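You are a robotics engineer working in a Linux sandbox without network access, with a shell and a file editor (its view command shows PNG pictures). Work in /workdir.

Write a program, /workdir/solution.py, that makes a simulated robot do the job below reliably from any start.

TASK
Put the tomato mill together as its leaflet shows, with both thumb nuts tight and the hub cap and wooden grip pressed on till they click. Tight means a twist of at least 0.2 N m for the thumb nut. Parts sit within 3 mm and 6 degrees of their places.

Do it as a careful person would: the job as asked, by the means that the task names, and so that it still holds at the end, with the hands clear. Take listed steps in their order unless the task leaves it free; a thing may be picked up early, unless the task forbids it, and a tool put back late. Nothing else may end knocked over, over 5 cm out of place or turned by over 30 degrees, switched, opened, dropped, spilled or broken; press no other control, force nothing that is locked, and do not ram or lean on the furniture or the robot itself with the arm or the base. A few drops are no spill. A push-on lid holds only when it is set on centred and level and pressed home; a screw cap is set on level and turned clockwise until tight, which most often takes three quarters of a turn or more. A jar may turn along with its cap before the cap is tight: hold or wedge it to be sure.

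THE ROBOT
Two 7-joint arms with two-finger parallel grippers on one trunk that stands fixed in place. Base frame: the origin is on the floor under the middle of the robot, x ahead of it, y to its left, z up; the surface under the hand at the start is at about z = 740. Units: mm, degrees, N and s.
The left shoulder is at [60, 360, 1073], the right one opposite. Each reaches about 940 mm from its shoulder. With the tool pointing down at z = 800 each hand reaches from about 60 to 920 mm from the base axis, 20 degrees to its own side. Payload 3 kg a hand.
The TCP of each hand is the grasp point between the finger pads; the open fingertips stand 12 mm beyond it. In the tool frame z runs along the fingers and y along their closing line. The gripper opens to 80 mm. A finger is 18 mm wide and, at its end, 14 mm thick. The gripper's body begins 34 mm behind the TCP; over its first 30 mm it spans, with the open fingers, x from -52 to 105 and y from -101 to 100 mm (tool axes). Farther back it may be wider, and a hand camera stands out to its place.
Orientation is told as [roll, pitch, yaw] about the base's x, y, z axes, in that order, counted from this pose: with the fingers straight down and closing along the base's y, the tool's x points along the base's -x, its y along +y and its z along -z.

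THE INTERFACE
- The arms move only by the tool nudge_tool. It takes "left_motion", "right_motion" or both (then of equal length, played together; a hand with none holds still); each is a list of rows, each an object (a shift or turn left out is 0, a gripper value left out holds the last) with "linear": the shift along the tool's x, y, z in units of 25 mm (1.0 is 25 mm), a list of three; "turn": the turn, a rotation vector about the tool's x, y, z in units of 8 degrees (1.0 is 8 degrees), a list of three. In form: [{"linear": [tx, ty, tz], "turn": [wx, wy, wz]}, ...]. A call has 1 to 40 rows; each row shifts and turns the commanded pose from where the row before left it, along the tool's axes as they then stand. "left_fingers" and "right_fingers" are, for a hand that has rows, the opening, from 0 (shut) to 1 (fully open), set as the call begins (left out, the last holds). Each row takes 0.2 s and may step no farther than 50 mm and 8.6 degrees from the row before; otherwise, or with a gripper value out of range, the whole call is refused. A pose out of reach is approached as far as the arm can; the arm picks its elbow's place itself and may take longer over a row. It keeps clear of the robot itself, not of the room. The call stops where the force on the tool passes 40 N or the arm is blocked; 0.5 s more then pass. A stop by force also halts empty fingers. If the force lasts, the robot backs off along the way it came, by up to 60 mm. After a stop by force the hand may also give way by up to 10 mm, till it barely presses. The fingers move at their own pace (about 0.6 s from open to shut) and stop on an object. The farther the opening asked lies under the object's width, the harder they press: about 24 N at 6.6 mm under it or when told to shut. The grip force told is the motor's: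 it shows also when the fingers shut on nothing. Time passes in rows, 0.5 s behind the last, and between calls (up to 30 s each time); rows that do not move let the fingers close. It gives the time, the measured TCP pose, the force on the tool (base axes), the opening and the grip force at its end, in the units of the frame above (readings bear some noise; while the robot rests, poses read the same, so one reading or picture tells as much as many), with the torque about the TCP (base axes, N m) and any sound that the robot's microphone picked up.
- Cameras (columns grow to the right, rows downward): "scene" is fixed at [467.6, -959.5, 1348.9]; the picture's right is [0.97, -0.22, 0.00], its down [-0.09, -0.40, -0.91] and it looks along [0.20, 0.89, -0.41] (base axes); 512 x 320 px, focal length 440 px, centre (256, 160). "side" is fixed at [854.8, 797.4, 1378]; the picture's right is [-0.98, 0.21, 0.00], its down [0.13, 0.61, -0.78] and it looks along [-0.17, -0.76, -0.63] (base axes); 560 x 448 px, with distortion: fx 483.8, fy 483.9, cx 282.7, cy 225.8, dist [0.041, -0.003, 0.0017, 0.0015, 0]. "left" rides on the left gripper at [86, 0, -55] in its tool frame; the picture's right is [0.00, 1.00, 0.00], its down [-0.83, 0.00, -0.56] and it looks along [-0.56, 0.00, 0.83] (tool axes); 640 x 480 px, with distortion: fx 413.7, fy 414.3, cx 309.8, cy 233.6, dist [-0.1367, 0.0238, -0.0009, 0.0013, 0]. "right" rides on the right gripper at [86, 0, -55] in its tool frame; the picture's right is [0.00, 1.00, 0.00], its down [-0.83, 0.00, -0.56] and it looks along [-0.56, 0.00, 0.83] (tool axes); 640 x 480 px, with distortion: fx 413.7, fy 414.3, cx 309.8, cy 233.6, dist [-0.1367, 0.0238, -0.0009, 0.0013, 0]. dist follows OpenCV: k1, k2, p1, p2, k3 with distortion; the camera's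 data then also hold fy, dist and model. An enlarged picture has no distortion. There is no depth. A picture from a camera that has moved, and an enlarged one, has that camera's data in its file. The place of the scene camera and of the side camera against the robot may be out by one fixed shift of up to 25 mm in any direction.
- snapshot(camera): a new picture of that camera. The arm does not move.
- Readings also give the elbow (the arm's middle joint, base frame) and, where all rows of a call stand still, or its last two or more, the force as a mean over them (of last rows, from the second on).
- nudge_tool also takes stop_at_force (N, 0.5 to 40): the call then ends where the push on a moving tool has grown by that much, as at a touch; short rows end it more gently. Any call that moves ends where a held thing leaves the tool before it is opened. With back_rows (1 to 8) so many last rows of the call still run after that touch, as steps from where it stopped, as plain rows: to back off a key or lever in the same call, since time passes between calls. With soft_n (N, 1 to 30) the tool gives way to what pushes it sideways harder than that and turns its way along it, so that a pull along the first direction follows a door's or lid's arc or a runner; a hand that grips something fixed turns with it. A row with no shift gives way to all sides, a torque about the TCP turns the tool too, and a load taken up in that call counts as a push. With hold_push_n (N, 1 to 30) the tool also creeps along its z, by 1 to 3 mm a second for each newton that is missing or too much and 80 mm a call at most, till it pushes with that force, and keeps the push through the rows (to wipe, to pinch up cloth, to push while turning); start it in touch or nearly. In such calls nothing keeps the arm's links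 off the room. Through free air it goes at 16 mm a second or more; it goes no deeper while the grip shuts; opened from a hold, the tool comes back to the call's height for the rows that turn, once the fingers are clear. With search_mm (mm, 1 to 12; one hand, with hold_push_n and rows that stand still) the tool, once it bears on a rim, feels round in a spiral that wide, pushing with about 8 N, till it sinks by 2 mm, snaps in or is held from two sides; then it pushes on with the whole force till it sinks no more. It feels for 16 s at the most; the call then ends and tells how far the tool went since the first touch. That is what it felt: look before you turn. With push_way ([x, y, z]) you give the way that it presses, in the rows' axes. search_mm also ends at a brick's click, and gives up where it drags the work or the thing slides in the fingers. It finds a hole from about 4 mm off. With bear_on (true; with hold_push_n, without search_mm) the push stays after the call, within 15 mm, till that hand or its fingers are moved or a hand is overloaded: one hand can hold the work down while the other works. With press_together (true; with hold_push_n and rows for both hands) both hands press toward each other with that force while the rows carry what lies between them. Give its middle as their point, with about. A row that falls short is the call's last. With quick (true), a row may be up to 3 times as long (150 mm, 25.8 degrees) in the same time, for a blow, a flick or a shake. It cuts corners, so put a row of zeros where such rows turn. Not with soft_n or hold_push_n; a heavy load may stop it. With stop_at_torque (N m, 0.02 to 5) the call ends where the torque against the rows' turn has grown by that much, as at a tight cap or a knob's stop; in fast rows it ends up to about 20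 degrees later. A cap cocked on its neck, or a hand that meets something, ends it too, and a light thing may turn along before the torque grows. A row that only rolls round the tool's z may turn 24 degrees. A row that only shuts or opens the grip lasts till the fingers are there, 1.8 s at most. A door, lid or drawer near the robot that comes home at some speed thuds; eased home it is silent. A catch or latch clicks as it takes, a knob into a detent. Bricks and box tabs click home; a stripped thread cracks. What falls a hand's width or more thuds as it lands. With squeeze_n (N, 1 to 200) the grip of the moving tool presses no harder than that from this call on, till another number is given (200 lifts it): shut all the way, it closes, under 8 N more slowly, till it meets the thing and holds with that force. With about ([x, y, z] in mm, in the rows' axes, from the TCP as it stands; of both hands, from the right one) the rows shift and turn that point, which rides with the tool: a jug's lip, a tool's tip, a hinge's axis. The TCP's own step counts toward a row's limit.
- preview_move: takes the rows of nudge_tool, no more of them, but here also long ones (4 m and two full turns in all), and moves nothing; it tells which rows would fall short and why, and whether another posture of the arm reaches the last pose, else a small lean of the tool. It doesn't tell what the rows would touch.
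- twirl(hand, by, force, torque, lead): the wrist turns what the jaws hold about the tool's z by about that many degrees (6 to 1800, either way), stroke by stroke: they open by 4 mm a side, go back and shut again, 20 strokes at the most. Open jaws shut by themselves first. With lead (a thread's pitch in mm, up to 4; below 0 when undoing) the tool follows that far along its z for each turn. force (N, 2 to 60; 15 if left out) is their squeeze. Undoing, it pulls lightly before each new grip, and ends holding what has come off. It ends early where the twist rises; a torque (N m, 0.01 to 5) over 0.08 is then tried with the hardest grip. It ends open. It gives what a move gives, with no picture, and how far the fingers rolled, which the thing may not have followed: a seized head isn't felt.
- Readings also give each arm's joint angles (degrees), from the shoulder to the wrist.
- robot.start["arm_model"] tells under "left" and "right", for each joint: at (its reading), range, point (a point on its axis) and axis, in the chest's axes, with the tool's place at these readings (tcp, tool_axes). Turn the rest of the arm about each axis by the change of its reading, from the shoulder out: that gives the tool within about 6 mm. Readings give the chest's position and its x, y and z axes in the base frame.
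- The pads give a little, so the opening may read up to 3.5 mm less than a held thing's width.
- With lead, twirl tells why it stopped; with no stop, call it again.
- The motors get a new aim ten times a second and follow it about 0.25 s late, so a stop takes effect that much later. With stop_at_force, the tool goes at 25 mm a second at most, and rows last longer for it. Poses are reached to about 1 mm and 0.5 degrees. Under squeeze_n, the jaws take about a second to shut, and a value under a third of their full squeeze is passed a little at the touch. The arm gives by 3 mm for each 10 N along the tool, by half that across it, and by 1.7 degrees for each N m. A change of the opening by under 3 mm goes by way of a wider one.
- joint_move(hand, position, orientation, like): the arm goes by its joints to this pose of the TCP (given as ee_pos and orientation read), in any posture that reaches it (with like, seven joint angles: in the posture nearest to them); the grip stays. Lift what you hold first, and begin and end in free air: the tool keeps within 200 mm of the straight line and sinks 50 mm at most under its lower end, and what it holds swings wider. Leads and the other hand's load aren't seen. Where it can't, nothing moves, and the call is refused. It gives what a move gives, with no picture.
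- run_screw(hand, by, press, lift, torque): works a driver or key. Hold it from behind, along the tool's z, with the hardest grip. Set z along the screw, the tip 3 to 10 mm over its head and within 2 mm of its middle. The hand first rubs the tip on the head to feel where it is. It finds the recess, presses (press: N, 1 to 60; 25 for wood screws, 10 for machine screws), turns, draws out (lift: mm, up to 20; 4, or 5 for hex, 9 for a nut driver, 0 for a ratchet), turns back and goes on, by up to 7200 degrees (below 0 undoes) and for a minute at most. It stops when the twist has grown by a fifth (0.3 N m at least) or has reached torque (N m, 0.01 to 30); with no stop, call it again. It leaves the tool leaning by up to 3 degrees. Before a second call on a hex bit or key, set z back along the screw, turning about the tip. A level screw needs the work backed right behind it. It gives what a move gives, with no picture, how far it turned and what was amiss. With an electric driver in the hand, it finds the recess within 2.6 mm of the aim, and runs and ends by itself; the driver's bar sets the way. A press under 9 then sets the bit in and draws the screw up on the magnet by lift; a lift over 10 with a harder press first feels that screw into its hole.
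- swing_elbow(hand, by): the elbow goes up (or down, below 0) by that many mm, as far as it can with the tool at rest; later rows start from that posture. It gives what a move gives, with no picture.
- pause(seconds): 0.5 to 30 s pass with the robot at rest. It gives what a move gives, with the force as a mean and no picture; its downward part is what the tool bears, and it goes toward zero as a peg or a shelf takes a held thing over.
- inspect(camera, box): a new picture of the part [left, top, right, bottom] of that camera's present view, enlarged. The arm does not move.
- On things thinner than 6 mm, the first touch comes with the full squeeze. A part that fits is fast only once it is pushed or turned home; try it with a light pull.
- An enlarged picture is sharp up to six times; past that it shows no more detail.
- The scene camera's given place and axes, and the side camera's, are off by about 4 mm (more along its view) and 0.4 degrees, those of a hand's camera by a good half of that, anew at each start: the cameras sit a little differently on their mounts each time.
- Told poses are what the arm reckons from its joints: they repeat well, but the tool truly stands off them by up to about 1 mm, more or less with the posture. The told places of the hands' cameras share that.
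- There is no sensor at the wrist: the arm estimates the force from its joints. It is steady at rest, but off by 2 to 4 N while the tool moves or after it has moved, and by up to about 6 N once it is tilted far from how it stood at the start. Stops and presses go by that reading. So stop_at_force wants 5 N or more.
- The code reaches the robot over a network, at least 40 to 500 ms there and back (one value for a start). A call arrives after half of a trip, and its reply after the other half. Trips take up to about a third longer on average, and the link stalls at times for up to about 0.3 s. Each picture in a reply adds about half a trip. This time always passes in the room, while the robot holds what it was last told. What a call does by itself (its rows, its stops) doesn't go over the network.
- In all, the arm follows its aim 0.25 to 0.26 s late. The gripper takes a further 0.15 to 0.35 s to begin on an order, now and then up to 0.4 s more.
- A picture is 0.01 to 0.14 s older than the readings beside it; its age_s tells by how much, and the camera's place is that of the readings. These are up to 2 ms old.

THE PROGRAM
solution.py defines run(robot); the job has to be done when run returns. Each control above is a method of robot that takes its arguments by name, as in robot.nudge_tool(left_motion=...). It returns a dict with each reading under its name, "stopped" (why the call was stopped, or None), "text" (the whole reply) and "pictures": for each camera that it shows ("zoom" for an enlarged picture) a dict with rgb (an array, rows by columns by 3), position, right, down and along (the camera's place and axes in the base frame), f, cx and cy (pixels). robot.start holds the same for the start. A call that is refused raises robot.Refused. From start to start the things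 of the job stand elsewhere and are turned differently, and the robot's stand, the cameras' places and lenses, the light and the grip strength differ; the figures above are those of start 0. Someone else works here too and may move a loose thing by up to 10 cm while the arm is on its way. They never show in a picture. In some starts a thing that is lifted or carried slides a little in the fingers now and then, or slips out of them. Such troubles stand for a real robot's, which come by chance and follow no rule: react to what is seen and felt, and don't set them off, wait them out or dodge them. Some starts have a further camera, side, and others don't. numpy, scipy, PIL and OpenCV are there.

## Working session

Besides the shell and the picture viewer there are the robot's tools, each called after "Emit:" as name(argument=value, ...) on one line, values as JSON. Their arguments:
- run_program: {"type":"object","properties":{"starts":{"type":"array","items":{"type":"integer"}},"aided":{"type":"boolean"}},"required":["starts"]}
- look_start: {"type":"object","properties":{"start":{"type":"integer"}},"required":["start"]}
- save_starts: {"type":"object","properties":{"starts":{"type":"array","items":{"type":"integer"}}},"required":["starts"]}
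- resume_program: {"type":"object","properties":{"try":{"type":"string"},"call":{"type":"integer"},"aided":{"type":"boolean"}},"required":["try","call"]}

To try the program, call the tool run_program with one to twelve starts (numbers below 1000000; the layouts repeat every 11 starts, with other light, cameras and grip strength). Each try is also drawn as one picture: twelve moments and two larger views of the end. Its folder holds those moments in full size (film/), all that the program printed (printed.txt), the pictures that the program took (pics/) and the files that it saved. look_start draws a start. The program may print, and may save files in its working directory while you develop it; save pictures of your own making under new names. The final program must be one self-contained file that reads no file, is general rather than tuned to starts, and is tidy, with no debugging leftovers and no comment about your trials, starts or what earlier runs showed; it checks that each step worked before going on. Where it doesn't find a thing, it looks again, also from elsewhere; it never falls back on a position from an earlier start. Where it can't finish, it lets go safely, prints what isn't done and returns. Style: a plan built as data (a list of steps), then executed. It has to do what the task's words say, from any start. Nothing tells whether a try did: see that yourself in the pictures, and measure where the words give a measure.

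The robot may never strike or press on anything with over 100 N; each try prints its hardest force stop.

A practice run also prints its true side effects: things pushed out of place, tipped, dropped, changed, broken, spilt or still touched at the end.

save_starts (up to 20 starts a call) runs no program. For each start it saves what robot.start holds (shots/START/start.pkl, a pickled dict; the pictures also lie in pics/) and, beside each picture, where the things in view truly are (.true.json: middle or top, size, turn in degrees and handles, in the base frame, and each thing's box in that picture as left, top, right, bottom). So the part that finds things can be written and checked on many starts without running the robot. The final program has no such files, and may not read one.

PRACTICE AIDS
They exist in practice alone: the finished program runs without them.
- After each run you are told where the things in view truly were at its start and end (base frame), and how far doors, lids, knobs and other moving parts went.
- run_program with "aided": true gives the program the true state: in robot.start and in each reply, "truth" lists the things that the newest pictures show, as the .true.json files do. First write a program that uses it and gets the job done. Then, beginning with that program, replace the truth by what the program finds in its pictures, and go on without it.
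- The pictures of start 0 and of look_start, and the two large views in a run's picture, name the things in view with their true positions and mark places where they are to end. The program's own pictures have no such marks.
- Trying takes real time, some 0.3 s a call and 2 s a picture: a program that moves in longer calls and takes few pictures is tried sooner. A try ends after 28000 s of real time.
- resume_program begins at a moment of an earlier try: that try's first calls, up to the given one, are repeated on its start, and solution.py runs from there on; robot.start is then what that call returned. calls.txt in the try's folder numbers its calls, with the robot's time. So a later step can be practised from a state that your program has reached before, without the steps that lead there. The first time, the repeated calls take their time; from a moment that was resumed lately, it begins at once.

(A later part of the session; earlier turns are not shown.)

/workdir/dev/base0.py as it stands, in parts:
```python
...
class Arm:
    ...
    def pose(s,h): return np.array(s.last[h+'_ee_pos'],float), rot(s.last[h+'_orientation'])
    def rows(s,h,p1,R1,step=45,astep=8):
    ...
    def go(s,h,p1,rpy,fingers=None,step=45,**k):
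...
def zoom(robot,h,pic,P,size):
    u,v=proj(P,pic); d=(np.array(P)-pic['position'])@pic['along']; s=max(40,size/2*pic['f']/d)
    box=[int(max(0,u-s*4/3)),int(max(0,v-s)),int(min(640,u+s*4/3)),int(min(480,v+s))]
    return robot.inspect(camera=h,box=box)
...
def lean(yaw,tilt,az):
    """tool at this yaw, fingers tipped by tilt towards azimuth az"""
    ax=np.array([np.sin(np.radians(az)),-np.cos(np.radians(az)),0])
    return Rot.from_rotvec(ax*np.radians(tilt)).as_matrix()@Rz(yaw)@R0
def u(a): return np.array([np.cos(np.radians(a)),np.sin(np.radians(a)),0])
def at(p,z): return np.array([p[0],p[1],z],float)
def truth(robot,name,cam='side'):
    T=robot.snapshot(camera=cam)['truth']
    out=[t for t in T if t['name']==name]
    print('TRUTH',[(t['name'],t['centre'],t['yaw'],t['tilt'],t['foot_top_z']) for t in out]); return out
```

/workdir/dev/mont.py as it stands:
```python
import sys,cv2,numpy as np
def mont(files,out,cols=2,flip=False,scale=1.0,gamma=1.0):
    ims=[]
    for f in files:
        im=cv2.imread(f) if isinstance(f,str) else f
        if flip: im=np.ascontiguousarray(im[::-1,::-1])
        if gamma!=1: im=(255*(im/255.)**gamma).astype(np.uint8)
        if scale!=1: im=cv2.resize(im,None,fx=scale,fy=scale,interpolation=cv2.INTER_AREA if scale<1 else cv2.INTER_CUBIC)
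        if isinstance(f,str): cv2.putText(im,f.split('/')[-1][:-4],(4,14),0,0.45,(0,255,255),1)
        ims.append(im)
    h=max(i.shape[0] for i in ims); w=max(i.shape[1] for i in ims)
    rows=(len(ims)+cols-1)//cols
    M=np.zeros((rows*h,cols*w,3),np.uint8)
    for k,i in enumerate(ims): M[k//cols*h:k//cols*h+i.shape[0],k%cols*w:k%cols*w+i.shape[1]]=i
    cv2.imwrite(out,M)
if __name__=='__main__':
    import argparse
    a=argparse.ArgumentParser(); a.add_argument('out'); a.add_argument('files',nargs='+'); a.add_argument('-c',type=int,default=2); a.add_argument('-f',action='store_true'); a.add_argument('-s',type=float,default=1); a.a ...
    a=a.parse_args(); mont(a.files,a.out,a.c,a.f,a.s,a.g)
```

View /workdir/v/a.png

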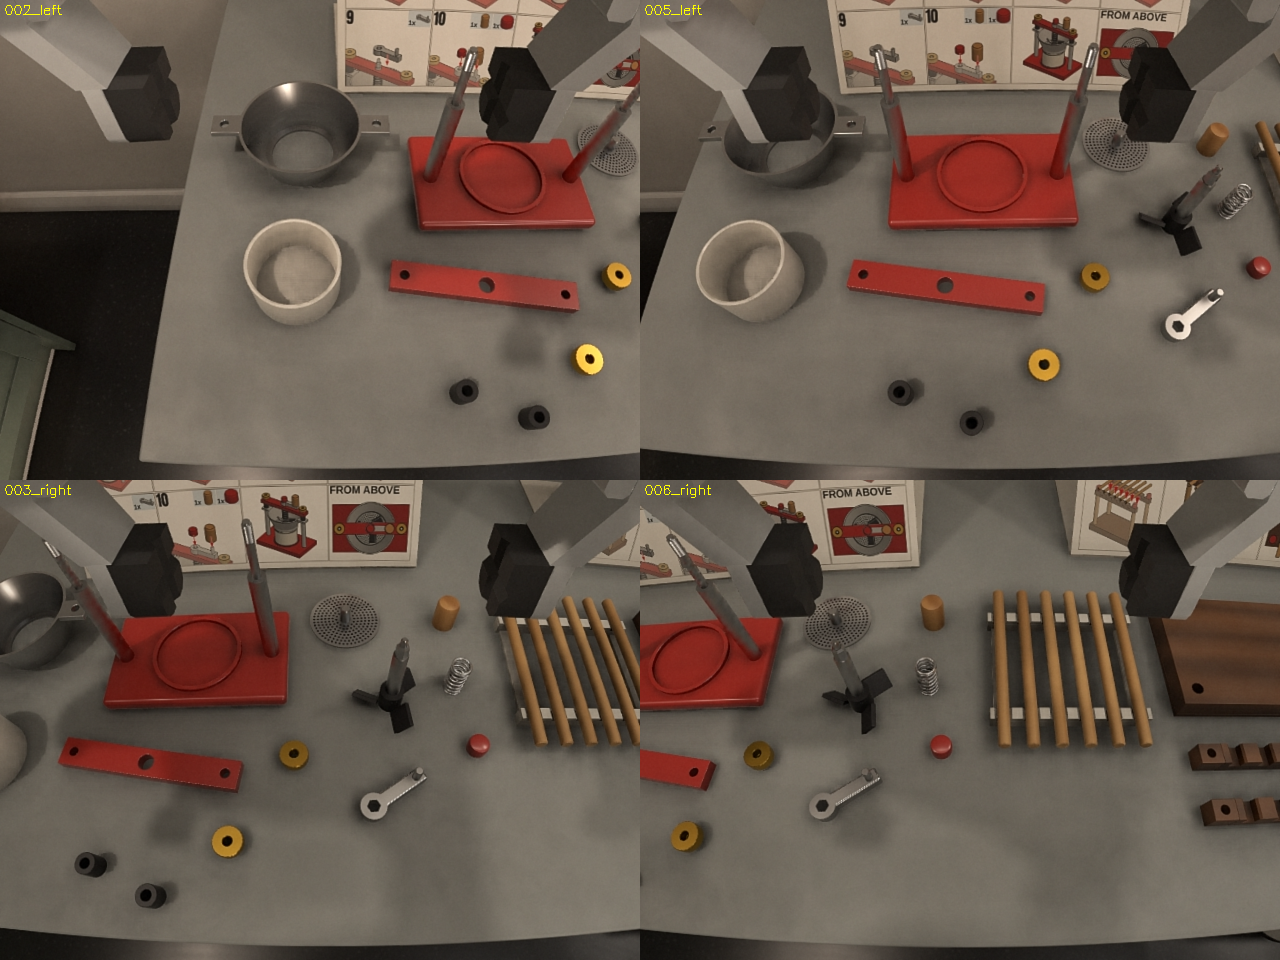

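```bash
cd /workdir; cut -c1-200 runs/007_start0/calls.txt | tail -32; sed -n '/^def run/,$p' runs/007_start0/solution.py; tail -32 runs/007_start0/printed.txt | cut -c1-220
```

```text
42 61.3 s nudge_tool
43 62.7 s nudge_tool
44 62.8 s snapshot
45 65.3 s nudge_tool
46 66.9 s nudge_tool
47 68.9 s nudge_tool
48 69.0 s snapshot
49 70.9 s nudge_tool
50 72.3 s nudge_tool
51 72.4 s snapshot
52 74.1 s nudge_tool
53 74.2 s snapshot
54 74.3 s snapshot
55 77.0 s nudge_tool
56 79.8 s nudge_tool
57 81.8 s nudge_tool
58 81.9 s snapshot
59 82.1 s snapshot
60 82.2 s snapshot
61 84.5 s nudge_tool
62 84.6 s snapshot
63 88.7 s nudge_tool
64 88.8 s snapshot
65 88.9 s snapshot
66 91.2 s nudge_tool
67 91.3 s snapshot
68 91.4 s snapshot
69 91.6 s snapshot
70 93.0 s nudge_tool
71 94.8 s nudge_tool
72 95.9 s nudge_tool
73 96.0 s snapshot
def run(robot):
    a=Arm(robot); L='left'
    T={t['name']:t for t in robot.start['truth']}
    def go(p,R,f=None,**k): return a.go(L,p,R,f,**k)
    def grip(f,R=None):
        a.last=robot.nudge_tool(left_motion=[{},{}],left_fingers=f); print('grip',a.last['left_width'],a.last['left_force'],a.last['left_ee_pos'])
    def snap(): robot.snapshot(camera=L)
    b=T['bridge bar']; R=lean(b['yaw'],0,0)
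    go(at(b['centre'],960),R,0.6); go(at(b['centre'],800),R); snap(); go(at(b['centre'],754),R,step=10); grip(0)
    go(at(b['centre'],800),R,step=15); snap(); R=lean(-90,0,0); go([575,330,800],R,step=25); go([575,330,760],R,step=15)
    go([575,330,750],R,step=1.5,stop_at_force=6); grip(0.6); go([575,330,960],R)
    s=T['mill stand']; g=at(s['centre'],0)-45.1*u(-18); R=lean(72,0,0)
    go(at(g,960),R,0.25); go(at(g,790),R,step=20); snap(); go(at(g,762),R,step=1.5,stop_at_force=6)
    z=a.last['left_ee_pos'][2]+0.7
    go(at(g,z),R); grip(0); 
    for k in range(1,7): go(at(g,z)-10*k*u(-18),R,step=4)
    g=g-60*u(-18); grip(0.25); go(at(g,960),R,step=20)
    s=truth(robot,'mill stand')[0]
    c=T['catch cup']; R=lean(90,0,0); g=at(c['centre'],0)-39.5*u(0)
    go(at(g,960),R,0.35); go(at(g,820),R); snap(); go(at(g,790),R,step=10); grip(0); go(at(g,830),R,step=10); snap(); truth(robot,'catch cup')
    go(at(g,860),R,step=20)
    g=at(s['centre'],0)-39.5*u(s['yaw']+90); R=lean(s['yaw']+180,0,0)
    go(at(g,980),R) if False else None
    go(at(g-70*u(0),860)+60*u(90),R,step=25); go(at(g-70*u(0),860),R,step=25); go(at(g,860),R,step=15); go(at(g,820),R,step=10); snap()
    go(at(g,800),R,step=1.5,stop_at_force=6); grip(0.35); truth(robot,'catch cup'); go(at(g,980),R,step=20)
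    w=T['mill bowl']; az=w['yaw']+90; R=lean(az+90,24,az); g=at(w['centre'],786)-59.7*u(az)
    go(at(g,980),R,0.35); go(g-40*R[:,2],R,step=25); snap(); go(g,R,step=8); grip(0); truth(robot,'mill bowl'); go(g+[0,0,30],R,step=8); snap(); truth(robot,'mill bowl')
    go(at(g,1000),R,step=20)
    az=s['yaw']+90; R=lean(az+90,24,az); g=at(s['centre'],0)-59.7*u(az)
    go(at(g,1000),R,step=20); go(at(g,930),R,step=10); snap(); truth(robot,'mill bowl'); truth(robot,'mill stand')
    a.go('right',[600,-130,950],lean(50,30,50)); robot.snapshot(camera='right')
    go(at(g,905),R,step=1.5,stop_at_force=6); snap(); robot.snapshot(camera='right')
    go(at(g,858),R,step=1.5,stop_at_force=6); snap(); robot.snapshot(camera='right'); truth(robot,'mill bowl')
    grip(0.35); go(a.cmd[L][0]-50*R[:,2],R,step=10); go(at(a.cmd[L][0],1000),R); truth(robot,'mill bowl')
grip 3.2 [-1.7, 1.5, 2.0] [665.6, 332.2, 789.2]
left -> [665.5 332.  830. ] | at [664.7, 332.0, 828.8] [0.0, 0.1, 90.1] None F [-0.7, 0.9, -1.2] w 3.2 t 50.8
TRUTH [('catch cup', [704.0, 332.0, 806.0], -92.0, 0, [780.0, 832.0])]
left -> [665.5 332.  860. ] | at [665.4, 332.1, 859.1] [-0.1, 0.1, 90.1] None F [-1.0, -0.6, -1.6] w 3.2 t 52.2
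left -> [657.5 195.7 860. ] | at [658.1, 195.9, 859.5] [-0.3, 0.1, 88.9] None F [-1.6, 0.6, 0.1] w 3.2 t 54.0
left -> [657.5 135.7 860. ] | at [657.7, 135.7, 860.0] [-0.2, 0.0, 88.9] None F [-2.4, 1.6, -0.7] w 3.2 t 55.2
left -> [727.5 135.7 860. ] | at [727.0, 135.8, 859.7] [-0.1, 0.1, 88.9] None F [-2.5, 1.6, -1.4] w 3.2 t 56.8
left -> [727.5 135.7 820. ] | at [727.3, 135.3, 820.3] [-0.2, 0.1, 88.9] None F [-1.7, 0.3, -0.3] w 3.2 t 58.2
left -> [727.5 135.7 800. ] | at [727.4, 135.9, 807.2] [-0.2, 0.1, 88.9] stopped in row 12 (left hand): the force on the tool changed by as much as was asked; the commanded pose now lies on the row's line, as far along a
grip 28.3 [-2.4, 0.1, 0.7] [727.4, 135.9, 807.2]
TRUTH [('catch cup', [766.0, 135.0, 784.0], -93.0, 0, [758.0, 810.0])]
left -> [727.5 135.7 980. ] | at [727.3, 135.0, 979.1] [-0.1, 0.0, 88.9] None F [-2.5, 0.4, 0.0] w 28.3 t 65.3
left -> [800.3 332.  980. ] | at [800.0, 331.5, 980.8] [-23.8, 0.0, 90.0] None F [-2.4, -1.6, 0.4] w 28.3 t 66.9
left -> [784.  332.  822.5] | at [783.5, 331.5, 822.6] [-23.8, -0.2, 90.2] None F [-0.7, -0.8, 2.1] w 28.3 t 68.9
left -> [800.3 332.  786. ] | at [800.1, 332.0, 785.3] [-23.7, -0.2, 90.1] None F [-1.4, -1.5, 1.7] w 28.3 t 70.9
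grip 4.1 [-1.1, -1.9, 1.6] [800.2, 332.0, 785.9]
TRUTH [('mill bowl', [859.0, 332.0, 765.0], -90.0, 0, [740.0, 790.0])]
left -> [800.3 332.  816. ] | at [799.9, 332.4, 815.7] [-24.0, -0.1, 90.1] None F [-0.8, -0.5, -0.4] w 4.1 t 74.1
TRUTH [('mill bowl', [859.0, 331.0, 794.0], -90.0, 1, [768.0, 820.0])]
left -> [ 800.3  332.  1000. ] | at [799.7, 331.4, 999.9] [-23.9, 0.0, 90.1] None F [-0.3, 0.4, -1.9] w 4.1 t 77.0
left -> [ 707.3  136.  1000. ] | at [707.5, 135.7, 999.6] [-23.8, -0.1, 89.4] None F [-1.3, -1.2, -1.3] w 4.1 t 79.8
left -> [707.3 136.  930. ] | at [707.1, 135.2, 930.1] [-23.8, 0.0, 89.4] None F [-1.4, -1.6, -0.6] w 4.1 t 81.8
TRUTH [('mill bowl', [766.0, 134.0, 908.0], -91.0, 1, [882.0, 934.0])]
TRUTH [('mill stand', [767.0, 135.0, 828.0], -91.0, 0, [740.0, 916.0])]
right -> [ 600 -130  950] | at [600.2, -130.2, 949.3] [-0.1, -30.2, 50.1] None F [-0.3, -2.3, -0.8] w 79.9 t 84.5
left -> [707.3 136.  905. ] | at [707.5, 135.7, 906.1] [-23.9, 0.0, 89.5] None F [1.5, -2.1, 0.1] w 4.1 t 88.7
left -> [707.3 136.  858. ] | at [707.4, 135.6, 900.0] [-24.3, 0.0, 89.3] stopped in row 8 (left hand): the force on the tool changed by as much as was asked; the commanded pose now lies on the row's line, as far along a
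TRUTH [('mill bowl', [766.0, 135.0, 879.0], -91.0, 0, [854.0, 904.0])]
grip 28.3 [-0.6, -0.4, 0.4] [706.8, 135.6, 899.6]
left -> [687.1 136.  945.7] | at [686.8, 135.4, 944.9] [-23.8, 0.0, 88.7] None F [-1.6, -0.5, 1.6] w 28.3 t 94.8
left -> [ 687.1  136.  1000. ] | at [686.7, 136.0, 999.0] [-23.8, 0.0, 88.6] None F [-1.3, -1.5, 1.6] w 28.3 t 95.9
TRUTH [('mill bowl', [767.0, 135.0, 879.0], -91.0, 1, [853.0, 905.0])]
```

```bash
cd /workdir; cat > dev/t1.py <<'EOF'
def run(robot):
    a=Arm(robot) if 'left_ee_pos' in robot.start else None
    L='left'
    def show(r,tag):
        a.last=r; print(tag,r['left_ee_pos'],r['left_orientation'],r['left_force'],r['left_torque'],r['left_width'],r['time_s'],'|',r['stopped'])
    print([k for k in robot.start])
    if a is None:
        r=robot.pause(seconds=0.5); robot.start=r; a=Arm(robot)
    R=a.cmd[L][1]
    down=(R.T@np.array([0,0,-1.])).tolist()
    r=robot.nudge_tool(left_motion=[{}]*10,hold_push_n=8,search_mm=3,push_way=down); show(r,'search'); print(r['text'][:900])
    truth(robot,'mill bowl'); robot.snapshot(camera='right')
    r=robot.nudge_tool(left_motion=[{}]*15,hold_push_n=8,push_way=down); show(r,'push'); print(r['text'][:900])
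    truth(robot,'mill bowl'); robot.snapshot(camera='right')
EOF
cat dev/base0.py dev/t1.py > solution.py
```

```text
(no output)
```

Emit:
resume_program(try="007_start0", call=66, aided=true)

```text
start 0: the program ran to its end; ended at 102 s after 6 calls; force stops 0; side effects: ml bowl is still touched; picture: runs/009_start0/film.png
truly, at the start (base frame, mm): mill stand middle [819.0, 119.0, 828.0], turned -89.0 degrees; catch cup middle [705.0, 332.0, 766.0], turned -82.0 degrees; mill bowl middle [860.0, 332.0, 765.0], turned -90.0 degrees; sieve disc middle [878.0, -37.0, 750.0], turned -85.0 degrees; paddle spindle middle [768.0, -77.0, 791.0], turned -83.0 degrees; steel spring middle [789.0, -148.0, 760.0], turned -71.0 degrees; bridge bar middle [700.0, 154.0, 746.0], turned -98.0 degrees; spacer sleeve middle [580.0, 129.0, 751.0], turned -86.0 degrees; spacer sleeve middle [604.0, 188.0, 751.0], turned -55.0 degrees; crank arm middle [672.0, -78.0, 754.0], turned -56.0 degrees; thumb nut middle [628.0, 68.0, 747.0], turned -33.0 degrees; thumb nut middle [709.0, 14.0, 747.0], turned -19.0 degrees; hub cap middle [719.0, -163.0, 747.0], turned -124.0 degrees; wooden grip middle [876.0, -149.0, 758.0], turned -91.0 degrees; drying rod middle [810.0, -222.0, 758.0], turned -90.0 degrees; drying rod middle [810.0, -249.0, 758.0], turned -90.0 degrees
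truly, at the end (base frame, mm): mill stand middle [767.0, 135.0, 828.0], turned -91.0 degrees; catch cup middle [766.0, 135.0, 784.0], turned -93.0 degrees; mill bowl middle [769.0, 135.0, 879.0], turned -91.0 degrees; sieve disc middle [878.0, -37.0, 750.0], turned -85.0 degrees; paddle spindle middle [768.0, -77.0, 791.0], turned -83.0 degrees; steel spring middle [789.0, -148.0, 760.0], turned -71.0 degrees; bridge bar middle [576.0, 330.0, 746.0], turned -90.0 degrees; spacer sleeve middle [580.0, 129.0, 751.0], turned -86.0 degrees; spacer sleeve middle [604.0, 188.0, 751.0], turned -55.0 degrees; crank arm middle [672.0, -78.0, 754.0], turned -56.0 degrees; thumb nut middle [628.0, 68.0, 747.0], turned -33.0 degrees; thumb nut middle [709.0, 14.0, 747.0], turned -19.0 degrees; hub cap middle [719.0, -163.0, 747.0], turned -124.0 degrees; wooden grip middle [876.0, -149.0, 758.0], turned -91.0 degrees; drying rod middle [810.0, -222.0, 758.0], turned -90.0 degrees; drying rod middle [810.0, -249.0, 758.0], turned -90.0 degrees
oint angles', 'left_elbow', 'right_ee_pos', 'right_orientation', 'right_force', 'right_torque', 'right_width', 'right_gripper_force', 'right_joint angles', 'right_elbow', "left joints allow a turn about the tool's z of", 'chest position', 'chest axes', 'stopped in row 8 (left hand)', 'truth', 'pictures', 'arm_model']
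search [707.8, 135.4, 896.3] [-27.8, 0.3, 89.2] [2.2, -0.4, 0.9] [0.03, -0.08, 0.08] 4.1 97.4 | stopped in row 10 (left hand): it sank and bears again, or is held from two sides; the commanded pose is now the measured one
time_s: 97.4
left_ee_pos: [707.8, 135.4, 896.3]
left_orientation: [-27.8, 0.3, 89.2]
left_force: [2.2, -0.4, 0.9]
left_mean force: [-0.55, -0.41, 7.0]
left_torque: [0.03, -0.08, 0.08]
left_width: 4.1
left_gripper_force: 23.8
left_joint angles: [45.1, 32.3, -25.2, 115.3, 10.6, 9.5, 105.7]
left_elbow: [248.0, 220.8, 1300.0]
right_ee_pos: [600.2, -130.6, 949.5]
right_orientation: [-0.1, -30.1, 50.0]
right_force: [0.0, -1.4, -2.3]
right_mean force: [0.26, -0.81, -1.36]
right_torque: [0.12, -0.21, 0.21]
right_width: 79.9
right_gripper_force: 0.0
right_joint angles: [7.7, 10.4, 17.6, 133.2, 45.6, 13.1, -68.2]
right_elbow: [189.9, -317.0, 1370.1]
left joints allow a turn about the tool's z of: [360.0, -50.0]
the left tool went since the first touch: [0.3, 0.0, -2.7]
chest position: [0.1, -0.1, 1073.1]
chest axes: [[1.0, 0.0, -0.0001], [0.0, 1.0, 0.0], [0.0001, 0.0, 1.0]]
stopped in row 10 (left
TRUTH [('mill bowl', [768.0, 135.0, 879.0], -91.0, 3, [850.0, 908.0])]
push [708.1, 135.5, 894.5] [-28.6, 0.4, 89.2] [1.7, -0.4, 6.3] [0.16, -0.42, 0.22] 4.1 101.3 | None
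time_s: 101.3
left_ee_pos: [708.1, 135.5, 894.5]
left_orientation: [-28.6, 0.4, 89.2]
left_force: [1.7, -0.4, 6.3]
left_mean force: [1.12, 0.1, 5.33]
left_torque: [0.16, -0.42, 0.22]
left_width: 4.1
left_gripper_force: 24.2
left_joint angles: [45.1, 32.6, -25.2, 115.6, 10.7, 8.1, 105.7]
left_elbow: [248.9, 219.0, 1298.8]
right_ee_pos: [600.1, -130.7, 949.6]
right_orientation: [-0.1, -30.2, 50.0]
right_force: [0.8, -1.7, -1.6]
right_mean force: [0.22, -1.54, -2.09]
right_torque: [0.1, -0.1, 0.22]
right_width: 79.9
right_gripper_force: 0.1
right_joint angles: [7.7, 10.4, 17.6, 133.2, 45.6, 13.1, -68.2]
right_elbow: [189.9, -317.0, 1370.1]
left joints allow a turn about the tool's z of: [360.0, -50.0]
chest position: [-0.1, -0.1, 1073.1]
chest axes: [[1.0, 0.0, 0.0001], [0.0, 1.0, 0.0], [-0.0001, 0.0, 1.0]]
TRUTH [('mill bowl', [769.0, 135.0, 879.0], -91.0, 5, [848.0, 910.0])]
```

```bash
cd /workdir; cat > dev/t1.py <<'EOF'
def run(robot):
    a=Arm(robot); L='left'
    a.go('right',[660,-60,880],lean(50,45,50))
    p=robot.snapshot(camera='right')['pictures']['right']
    zoom(robot,'right',p,[765.6,57,900],50)
    zoom(robot,'right',p,[765.6,57,865],50)
    p=robot.snapshot(camera='left')['pictures']['left']
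    zoom(robot,'left',p,[765.6,57,900],50)
    zoom(robot,'left',p,[768.4,213,900],50)
EOF
cat dev/base0.py dev/t1.py > solution.py
```

```text
(no output)
```

Emit:
resume_program(try="007_start0", call=66, aided=true)

```text
start 0: the program ran to its end; ended at 94 s after 7 calls; force stops 0; side effects: ml bowl is still touched; picture: runs/010_start0/film.png
truly, at the start (base frame, mm): mill stand middle [819.0, 119.0, 828.0], turned -89.0 degrees; catch cup middle [705.0, 332.0, 766.0], turned -82.0 degrees; mill bowl middle [860.0, 332.0, 765.0], turned -90.0 degrees; sieve disc middle [878.0, -37.0, 750.0], turned -85.0 degrees; paddle spindle middle [768.0, -77.0, 791.0], turned -83.0 degrees; steel spring middle [789.0, -148.0, 760.0], turned -71.0 degrees; bridge bar middle [700.0, 154.0, 746.0], turned -98.0 degrees; spacer sleeve middle [580.0, 129.0, 751.0], turned -86.0 degrees; spacer sleeve middle [604.0, 188.0, 751.0], turned -55.0 degrees; crank arm middle [672.0, -78.0, 754.0], turned -56.0 degrees; thumb nut middle [628.0, 68.0, 747.0], turned -33.0 degrees; thumb nut middle [709.0, 14.0, 747.0], turned -19.0 degrees; hub cap middle [719.0, -163.0, 747.0], turned -124.0 degrees; wooden grip middle [876.0, -149.0, 758.0], turned -91.0 degrees; drying rod middle [810.0, -222.0, 758.0], turned -90.0 degrees; drying rod middle [810.0, -249.0, 758.0], turned -90.0 degrees
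truly, at the end (base frame, mm): mill stand middle [767.0, 135.0, 828.0], turned -91.0 degrees; catch cup middle [766.0, 135.0, 784.0], turned -93.0 degrees; mill bowl middle [766.0, 135.0, 879.0], turned -91.0 degrees; sieve disc middle [878.0, -37.0, 750.0], turned -85.0 degrees; paddle spindle middle [768.0, -77.0, 791.0], turned -83.0 degrees; steel spring middle [789.0, -148.0, 760.0], turned -71.0 degrees; bridge bar middle [576.0, 330.0, 746.0], turned -90.0 degrees; spacer sleeve middle [580.0, 129.0, 751.0], turned -86.0 degrees; spacer sleeve middle [604.0, 188.0, 751.0], turned -55.0 degrees; crank arm middle [672.0, -78.0, 754.0], turned -56.0 degrees; thumb nut middle [628.0, 68.0, 747.0], turned -33.0 degrees; thumb nut middle [709.0, 14.0, 747.0], turned -19.0 degrees; hub cap middle [719.0, -163.0, 747.0], turned -124.0 degrees; wooden grip middle [876.0, -149.0, 758.0], turned -91.0 degrees; drying rod middle [810.0, -222.0, 758.0], turned -90.0 degrees; drying rod middle [810.0, -249.0, 758.0], turned -90.0 degrees
right -> [660 -60 880] | at [660.1, -60.8, 879.7] [0.1, -44.8, 50.0] None F [0.8, -1.9, -0.8] w 79.9 t 93.3
```

```bash
cd /workdir; ls runs/010_start0/pics | tail -14; python3 dev/mont.py v/a.png $(ls runs/010_start0/pics/*zoom.png | tail -4) -c 2 -f -g 0.8
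```

```text
084_right.json
084_right.png
085_zoom.json
085_zoom.png
086_zoom.json
086_zoom.png
087_left.json
087_left.png
089_zoom.json
089_zoom.png
090_zoom.json
090_zoom.png
```

View /workdir/v/a.png

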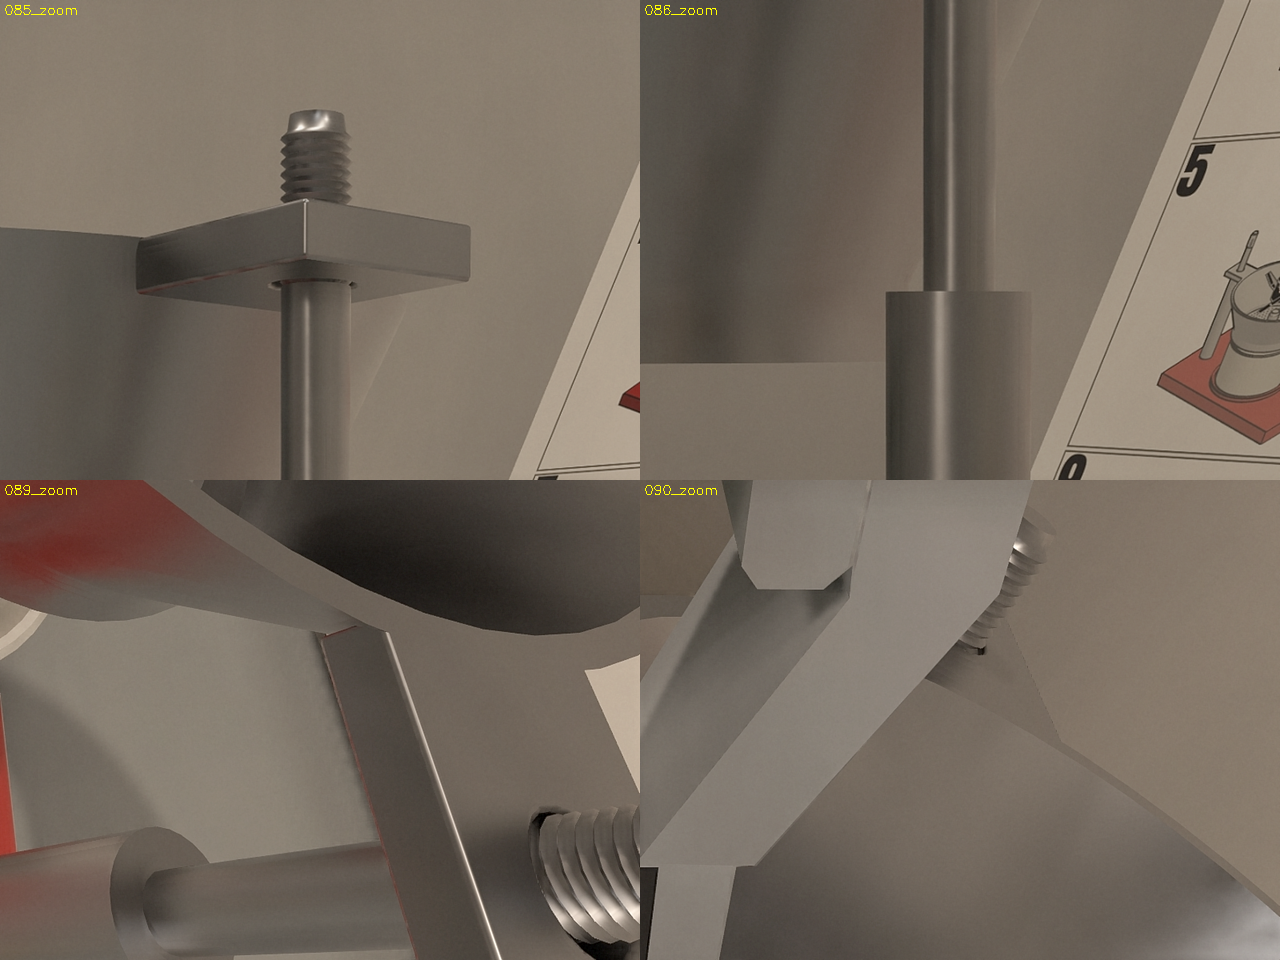

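```bash
cd /workdir; cat > dev/t1.py <<'EOF'
def path(a,h,poses,**k):
    p,R=a.cmd[h]; rows=[]
    for p1,R1 in poses:
        rows.append({'linear':(R.T@(p1-p)/25).tolist(),'turn':(np.degrees(Rot.from_matrix(R.T@R1).as_rotvec())/8).tolist()}); p,R=p1,R1
    a.last=a.r.nudge_tool(**{h+'_motion':rows},**k)
    a.cmd[h]=a.pose(h) if a.last['stopped'] else (p,R)
    r=a.last; print('path',np.round(p,1),r[h+'_ee_pos'],r[h+'_orientation'],r[h+'_force'],r[h+'_torque'],(r['stopped'] or '')[:40])
def run(robot):
    a=Arm(robot); L='left'
    p,R=a.cmd[L]; R=lean(89.4,24,-0.6)
    p=p+[0,0,3]
    for d in ([0,0,0],[1,0,0],[2,0,0],[3,0,0],[4,0,0],[0,0,0],[-1,0,0],[-2,0,0],[-3,0,0],[-4,0,0],[0,0,0],[0,2,0],[0,3,0],[0,4,0],[0,0,0],[0,-2,0],[0,-3,0],[0,-4,0],[0,0,0]):
        path(a,L,[(p+d,R)]*3)
    p=p-[0,0,6]
    path(a,L,[(p,R)]*3)
    for rad in (1.0,1.5,2.0):
        path(a,L,[(p+rad*u(t),R) for t in range(0,360,30)]+[(p,R)]*2)
    truth(robot,'mill bowl')
    a.go(L,p-[0,0,15],R,step=1.5,stop_at_force=6)
    p=a.cmd[L][0]
    for d in ([0,0,0],[1,0,0],[2,0,0],[3,0,0],[0,0,0],[-1,0,0],[-2,0,0],[-3,0,0],[0,0,0],[0,2,0],[0,3,0],[0,0,0],[0,-2,0],[0,-3,0],[0,0,0]):
        path(a,L,[(p+d,R)]*3)
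    a.go(L,at(p,855),R,step=1.5,stop_at_force=6)
    truth(robot,'mill bowl');truth(robot,'mill stand')
EOF
cat dev/base0.py dev/t1.py > solution.py
```

```text
(no output)
```

Emit:
resume_program(try="007_start0", call=66, aided=true)

```text
start 0: the program ran to its end; ended at 150 s after 43 calls; force stops 0; side effects: ml bowl is still touched; picture: runs/011_start0/film.png
truly, at the start (base frame, mm): mill stand middle [819.0, 119.0, 828.0], turned -89.0 degrees; catch cup middle [705.0, 332.0, 766.0], turned -82.0 degrees; mill bowl middle [860.0, 332.0, 765.0], turned -90.0 degrees; sieve disc middle [878.0, -37.0, 750.0], turned -85.0 degrees; paddle spindle middle [768.0, -77.0, 791.0], turned -83.0 degrees; steel spring middle [789.0, -148.0, 760.0], turned -71.0 degrees; bridge bar middle [700.0, 154.0, 746.0], turned -98.0 degrees; spacer sleeve middle [580.0, 129.0, 751.0], turned -86.0 degrees; spacer sleeve middle [604.0, 188.0, 751.0], turned -55.0 degrees; crank arm middle [672.0, -78.0, 754.0], turned -56.0 degrees; thumb nut middle [628.0, 68.0, 747.0], turned -33.0 degrees; thumb nut middle [709.0, 14.0, 747.0], turned -19.0 degrees; hub cap middle [719.0, -163.0, 747.0], turned -124.0 degrees; wooden grip middle [876.0, -149.0, 758.0], turned -91.0 degrees; drying rod middle [810.0, -222.0, 758.0], turned -90.0 degrees; drying rod middle [810.0, -249.0, 758.0], turned -90.0 degrees
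truly, at the end (base frame, mm): mill stand middle [767.0, 135.0, 828.0], turned -91.0 degrees; catch cup middle [766.0, 135.0, 784.0], turned -93.0 degrees; mill bowl middle [766.0, 135.0, 843.0], turned -91.0 degrees; sieve disc middle [878.0, -37.0, 750.0], turned -85.0 degrees; paddle spindle middle [768.0, -77.0, 791.0], turned -83.0 degrees; steel spring middle [789.0, -148.0, 760.0], turned -71.0 degrees; bridge bar middle [576.0, 330.0, 746.0], turned -90.0 degrees; spacer sleeve middle [580.0, 129.0, 751.0], turned -86.0 degrees; spacer sleeve middle [604.0, 188.0, 751.0], turned -55.0 degrees; crank arm middle [672.0, -78.0, 754.0], turned -56.0 degrees; thumb nut middle [628.0, 68.0, 747.0], turned -33.0 degrees; thumb nut middle [709.0, 14.0, 747.0], turned -19.0 degrees; hub cap middle [719.0, -163.0, 747.0], turned -124.0 degrees; wooden grip middle [876.0, -149.0, 758.0], turned -91.0 degrees; drying rod middle [810.0, -222.0, 758.0], turned -90.0 degrees; drying rod middle [810.0, -249.0, 758.0], turned -90.0 degrees
.14] 
path [707.6 135.5 897. ] [707.6, 135.4, 899.6] [-24.3, 0.0, 89.4] [1.0, -0.9, 6.0] [0.17, -0.32, 0.14] 
path [707.6 135.5 897. ] [707.5, 135.6, 896.5] [-23.5, -0.1, 89.4] [3.2, 0.8, -2.5] [0.07, -0.03, -0.07] 
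path [707.6 135.5 897. ] [707.5, 135.6, 896.9] [-23.6, 0.0, 89.4] [-0.7, -0.8, -1.1] [0.19, -0.15, 0.04] 
TRUTH [('mill bowl', [766.0, 135.0, 875.0], -91.0, 1, [848.0, 901.0])]
left -> [707.6 135.5 882. ] | at [707.5, 135.6, 881.7] [-23.6, -0.1, 89.3] None F [-2.2, -0.7, 0.4] w 4.1 t 128.5
path [707.6 135.5 882. ] [707.5, 135.6, 881.9] [-23.6, -0.1, 89.3] [-1.8, -0.5, 0.7] [0.09, -0.01, 0.15] 
path [708.6 135.5 882. ] [707.5, 135.7, 881.9] [-23.6, -0.1, 89.3] [-2.3, -0.2, 0.7] [0.04, -0.08, 0.13] 
path [709.6 135.5 882. ] [708.5, 135.7, 881.1] [-23.6, -0.1, 89.4] [-2.5, -0.7, -0.1] [0.17, -0.17, 0.11] 
path [710.6 135.5 882. ] [709.0, 135.7, 881.4] [-23.6, -0.1, 89.4] [-4.1, -0.4, -1.6] [0.28, -0.11, 0.13] 
path [707.6 135.5 882. ] [707.3, 135.5, 882.0] [-23.7, -0.1, 89.4] [1.7, 0.1, 0.4] [0.26, -0.03, 0.1] 
path [706.6 135.5 882. ] [707.3, 135.5, 881.8] [-23.8, -0.1, 89.4] [2.6, 0.3, 1.0] [0.25, -0.09, 0.06] 
path [705.6 135.5 882. ] [707.3, 135.5, 881.8] [-23.8, -0.1, 89.4] [5.0, -1.6, -0.9] [0.26, -0.23, 0.08] 
path [704.6 135.5 882. ] [706.6, 135.5, 882.2] [-23.9, -0.1, 89.4] [8.1, -1.2, -0.8] [0.39, -0.17, 0.13] 
path [707.6 135.5 882. ] [707.4, 135.5, 881.3] [-23.6, -0.1, 89.4] [1.2, -0.7, -1.3] [0.2, -0.23, 0.13] 
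path [707.6 137.5 882. ] [707.4, 135.9, 881.6] [-23.6, -0.1, 89.3] [2.5, -2.0, -1.1] [0.14, -0.17, 0.1] 
path [707.6 138.5 882. ] [707.2, 137.1, 881.3] [-23.7, -0.1, 89.3] [1.4, -3.2, -0.7] [0.2, -0.22, 0.02] 
path [707.6 135.5 882. ] [707.3, 135.7, 881.3] [-23.6, -0.1, 89.4] [-0.5, 0.6, 0.3] [0.13, -0.24, 0.06] 
path [707.6 133.5 882. ] [707.4, 135.6, 881.4] [-23.6, -0.1, 89.5] [-0.7, 3.1, -0.4] [0.1, -0.22, 0.06] 
path [707.6 132.5 882. ] [707.6, 135.4, 881.4] [-23.6, -0.1, 89.6] [0.4, 5.4, -0.7] [0.08, -0.19, 0.07] 
path [707.6 135.5 882. ] [707.3, 135.7, 881.5] [-23.6, -0.1, 89.3] [1.5, -0.2, -2.1] [0.0, -0.18, -0.03] 
left -> [707.6 135.5 855. ] | at [707.5, 135.6, 864.8] [-23.8, 0.2, 89.4] stopped in row 14 (left hand): the force on the tool changed by as much as was asked; the commanded pose now lies on the row's line, as far along as the tool got F [-1.9, 2.0, 0.2] w 4.1 t 150.1
TRUTH [('mill bowl', [766.0, 135.0, 843.0], -91.0, 1, [817.0, 869.0])]
TRUTH [('mill stand', [767.0, 135.0, 828.0], -91.0, 0, [740.0, 916.0])]
```

```bash
cd /workdir; cut -c1-170 runs/011_start0/printed.txt | head -36
```

```text
path [707.6 135.5 903. ] [707.5, 135.8, 901.8] [-23.5, -0.1, 89.4] [2.3, -1.0, -2.8] [0.1, -0.07, 0.07] 
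path [708.6 135.5 903. ] [707.5, 135.9, 902.0] [-23.6, -0.1, 89.4] [-1.5, -0.8, -1.5] [0.16, -0.1, 0.07] 
path [709.6 135.5 903. ] [708.5, 135.6, 902.4] [-23.6, -0.1, 89.3] [-2.0, -0.5, -2.8] [0.06, -0.27, 0.06] 
path [710.6 135.5 903. ] [709.1, 135.5, 902.5] [-23.6, -0.1, 89.4] [-4.3, -1.2, -2.1] [0.1, -0.23, 0.09] 
path [711.6 135.5 903. ] [709.1, 135.5, 902.4] [-23.5, -0.1, 89.4] [-8.5, 1.0, -1.9] [-0.06, -0.1, 0.04] 
path [707.6 135.5 903. ] [707.5, 135.5, 902.7] [-23.7, -0.1, 89.4] [1.9, -0.4, -1.4] [0.08, 0.03, 0.08] 
path [706.6 135.5 903. ] [707.4, 135.5, 902.8] [-23.7, 0.0, 89.4] [6.9, -1.8, -3.1] [-0.02, 0.04, 0.06] 
path [705.6 135.5 903. ] [707.4, 135.5, 902.6] [-23.8, 0.0, 89.4] [7.5, -0.9, -2.7] [0.15, 0.0, 0.09] 
path [704.6 135.5 903. ] [706.5, 135.4, 903.2] [-23.7, 0.0, 89.4] [8.5, -1.1, -1.1] [0.19, 0.13, 0.16] 
path [703.6 135.5 903. ] [705.6, 135.5, 903.1] [-23.9, 0.0, 89.4] [8.0, -0.4, 0.2] [0.1, 0.03, 0.19] 
path [707.6 135.5 903. ] [707.5, 135.5, 902.1] [-23.6, -0.1, 89.4] [-0.6, -0.5, -1.1] [0.08, -0.16, 0.12] 
path [707.6 137.5 903. ] [707.2, 137.4, 902.2] [-23.6, -0.1, 89.4] [0.9, -1.4, -1.7] [0.18, -0.23, 0.2] 
path [707.6 138.5 903. ] [707.2, 137.4, 902.3] [-23.6, -0.1, 89.3] [2.4, -2.6, -2.7] [0.08, -0.19, 0.14] 
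path [707.6 139.5 903. ] [707.2, 137.4, 902.4] [-23.6, -0.1, 89.3] [2.2, -3.9, -2.6] [0.08, -0.21, 0.16] 
path [707.6 135.5 903. ] [707.5, 135.6, 902.9] [-23.6, -0.1, 89.4] [0.9, 1.2, -1.7] [0.02, -0.21, 0.05] 
path [707.6 133.5 903. ] [707.6, 135.4, 902.5] [-23.7, -0.1, 89.5] [0.1, 4.0, -1.6] [0.01, -0.28, 0.07] 
path [707.6 132.5 903. ] [707.7, 135.3, 902.5] [-23.6, -0.1, 89.6] [1.0, 5.5, -2.5] [0.02, -0.2, 0.11] 
path [707.6 131.5 903. ] [707.9, 135.2, 902.6] [-23.6, -0.1, 89.6] [1.2, 6.9, -2.6] [0.01, -0.22, 0.12] 
path [707.6 135.5 903. ] [707.5, 135.5, 902.7] [-23.6, -0.1, 89.4] [3.0, 0.3, -2.6] [0.12, -0.13, 0.09] 
path [707.6 135.5 897. ] [708.0, 135.3, 899.7] [-24.3, 0.0, 89.4] [0.2, -1.4, 6.1] [0.17, -0.36, 0.14] 
path [707.6 135.5 897. ] [707.6, 135.4, 899.6] [-24.3, 0.0, 89.4] [1.0, -0.9, 6.0] [0.17, -0.32, 0.14] 
path [707.6 135.5 897. ] [707.5, 135.6, 896.5] [-23.5, -0.1, 89.4] [3.2, 0.8, -2.5] [0.07, -0.03, -0.07] 
path [707.6 135.5 897. ] [707.5, 135.6, 896.9] [-23.6, 0.0, 89.4] [-0.7, -0.8, -1.1] [0.19, -0.15, 0.04] 
TRUTH [('mill bowl', [766.0, 135.0, 875.0], -91.0, 1, [848.0, 901.0])]
left -> [707.6 135.5 882. ] | at [707.5, 135.6, 881.7] [-23.6, -0.1, 89.3] None F [-2.2, -0.7, 0.4] w 4.1 t 128.5
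path [707.6 135.5 882. ] [707.5, 135.6, 881.9] [-23.6, -0.1, 89.3] [-1.8, -0.5, 0.7] [0.09, -0.01, 0.15] 
path [708.6 135.5 882. ] [707.5, 135.7, 881.9] [-23.6, -0.1, 89.3] [-2.3, -0.2, 0.7] [0.04, -0.08, 0.13] 
path [709.6 135.5 882. ] [708.5, 135.7, 881.1] [-23.6, -0.1, 89.4] [-2.5, -0.7, -0.1] [0.17, -0.17, 0.11] 
path [710.6 135.5 882. ] [709.0, 135.7, 881.4] [-23.6, -0.1, 89.4] [-4.1, -0.4, -1.6] [0.28, -0.11, 0.13] 
path [707.6 135.5 882. ] [707.3, 135.5, 882.0] [-23.7, -0.1, 89.4] [1.7, 0.1, 0.4] [0.26, -0.03, 0.1] 
path [706.6 135.5 882. ] [707.3, 135.5, 881.8] [-23.8, -0.1, 89.4] [2.6, 0.3, 1.0] [0.25, -0.09, 0.06] 
path [705.6 135.5 882. ] [707.3, 135.5, 881.8] [-23.8, -0.1, 89.4] [5.0, -1.6, -0.9] [0.26, -0.23, 0.08] 
path [704.6 135.5 882. ] [706.6, 135.5, 882.2] [-23.9, -0.1, 89.4] [8.1, -1.2, -0.8] [0.39, -0.17, 0.13] 
path [707.6 135.5 882. ] [707.4, 135.5, 881.3] [-23.6, -0.1, 89.4] [1.2, -0.7, -1.3] [0.2, -0.23, 0.13] 
path [707.6 137.5 882. ] [707.4, 135.9, 881.6] [-23.6, -0.1, 89.3] [2.5, -2.0, -1.1] [0.14, -0.17, 0.1] 
path [707.6 138.5 882. ] [707.2, 137.1, 881.3] [-23.7, -0.1, 89.3] [1.4, -3.2, -0.7] [0.2, -0.22, 0.02] 
```

```bash
cd /workdir; cat > dev/base1.py <<'EOF'
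def path(a,h,poses,**k):
    p,R=a.cmd[h]; rows=[]
    for p1,R1 in poses:
        rows.append({'linear':(R.T@(p1-p)/25).tolist(),'turn':(np.degrees(Rot.from_matrix(R.T@R1).as_rotvec())/8).tolist()}); p,R=p1,R1
    a.last=a.r.nudge_tool(**{h+'_motion':rows},**k)
    a.cmd[h]=a.pose(h) if a.last['stopped'] else (p,R)
    show(a,h,'path')
def show(a,h,tag):
    r=a.last; print(tag,r[h+'_ee_pos'],r[h+'_orientation'],r[h+'_force'],r[h+'_torque'],r[h+'_width'],(r['stopped'] or '')[:90],[(k,v) for k,v in r.items() if 'sound' in k or 'hear' in k])
def go(s,h,p1,R1,fingers=None,step=45,**k):
    rows=s.rows(h,p1,R1,step)
    for i in range(0,len(rows),40):
        a={h+'_motion':rows[i:i+40]}
        if fingers is not None: a[h+'_fingers']=fingers
        s.last=s.r.nudge_tool(**a,**k)
        if s.last['stopped']: break
    s.cmd[h]=((s.pose(h)[0],R1) if s.last['stopped'] else (np.array(p1,float),R1))
    if s.last['stopped']: show(s,h,'STOP')
Arm.go=go
def grip(a,h,f):
    a.last=a.r.nudge_tool(**{h+'_motion':[{},{},{}],h+'_fingers':f}); show(a,h,'grip')
def shot(a,h,P,size=90):
    p=a.r.snapshot(camera=h)['pictures'][h]; zoom(a.r,h,p,P,size)
def things(robot):
    T={}
    for c in ('side','scene'):
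        for t in robot.snapshot(camera=c)['truth']:
            if t['centre'] not in [x['centre'] for x in T.get(t['name'],[])]: T.setdefault(t['name'],[]).append(t)
    return T
def tell(robot,*names):
    T=things(robot)
    for n in names: print('  TRUE',[(n,t['centre'],t['yaw'],t['tilt'],t['foot_top_z']) for t in T.get(n,[])])
    return T
def pick(a,h,p,R,w,up=1000,pic=True):
    p=np.array(p,float)
    a.go(h,at(a.cmd[h][0],max(up,a.cmd[h][0][2])),a.cmd[h][1]); a.go(h,at(p,up),R,min(1,w/80)); a.go(h,p+[0,0,50],R)
    if pic: shot(a,h,p)
    a.go(h,p,R,step=8); grip(a,h,0); a.go(h,p+[0,0,30],R,step=8)
    if pic: shot(a,h,p+[0,0,22])
def put(a,h,p,R,w,up):
    p=np.array(p,float)
    a.go(h,at(a.cmd[h][0],up),a.cmd[h][1],step=25); a.go(h,at(p,up),R,step=25); a.go(h,p+[0,0,5],R,step=20); a.go(h,p-[0,0,4],R,step=1.5,stop_at_force=6); grip(a,h,min(1,w/80)); a.go(h,at(p,1000),R)
def insert(a,h,p,R):
    p=np.array(p,float)
    for k in range(4):
        a.go(h,p-[0,0,3],R,step=2,stop_at_force=6)
        z=a.last[h+'_ee_pos'][2]
        if z<p[2]+2: return
        q=at(p,z-3); rad=1.5+0.5*k
        path(a,h,[(q+rad*u(t),R) for t in range(0,360,30)]+[(q,R)]*2)
EOF
cat > dev/t1.py <<'EOF'
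def run(robot):
    a=Arm(robot); L='left'; Rr='right'
    grip(a,L,0.35); R=a.cmd[L][1]; a.go(L,a.cmd[L][0]-30*R[:,2],R,step=10); a.go(L,at(a.cmd[L][0],1020),R); a.go(L,[550,330,1020],lean(0,0,0))
    T=tell(robot,'mill bowl')
    a.go(Rr,[600,-130,1000],lean(0,0,0))
    pick(a,Rr,[772,-76.5,814],lean(7,0,0),40); put(a,Rr,[575,10,814],lean(0,0,0),40,860)
    a.go(Rr,[650,-150,1000],lean(100,0,0)); a.go(Rr,[700,-150,950],lean(194,25,14))
    pick(a,Rr,[876,-149,767],lean(194,25,14),50,900); put(a,Rr,[560,-225,767],lean(194,25,14),50,850)
    R=lean(201,38,21); 
    pick(a,Rr,np.array([878,-37,757.])-4*R[:,2],R,36,900); R=lean(190,38,10); put(a,Rr,np.array([640,-150,757.])-4*R[:,2],R,36,830)
    a.go(Rr,[550,-300,1000],lean(100,0,0)); a.go(Rr,[500,-350,1000],lean(0,0,0))
    T=tell(robot,'sieve disc','paddle spindle','wooden grip')
    s=T['sieve disc'][0]['centre']
    pick(a,L,at(s,760),lean(-45,0,0),36); 
    c=[766.5,135]; R=lean(-45,0,0)
    a.go(L,at(a.cmd[L][0],960),R,step=25); a.go(L,at(c,960),R,step=25); a.go(L,at(c,900),R,step=15); shot(a,L,at(c,870),150)
    a.go(L,at(c,850),R,step=10); insert(a,L,at(c,838),R); grip(a,L,0.4); a.go(L,at(c,900),R,step=15); shot(a,L,at(c,830),120); a.go(L,at(c,1000),R)
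    T=tell(robot,'sieve disc','paddle spindle')
    c=T['sieve disc'][0]['centre']
    R=lean(0,0,0); pick(a,L,[575,10,814],R,40)
    a.go(L,at(a.cmd[L][0],1020),R,step=25); a.go(L,at(c,1020),R,step=25); a.go(L,at(c,930),R,step=15); shot(a,L,at(c,860),150)
    insert(a,L,at(c,896),R); grip(a,L,0.5); a.go(L,at(c,970),R,step=15); shot(a,L,at(c,900),120); a.go(L,at(c,1000),R)
    T=tell(robot,'sieve disc','paddle spindle')
EOF
cat dev/base0.py dev/base1.py dev/t1.py > solution.py; tail -3 runs/011_start0/calls.txt
```

```text
107 150.1 s nudge_tool
108 150.2 s snapshot
109 150.3 s snapshot
```

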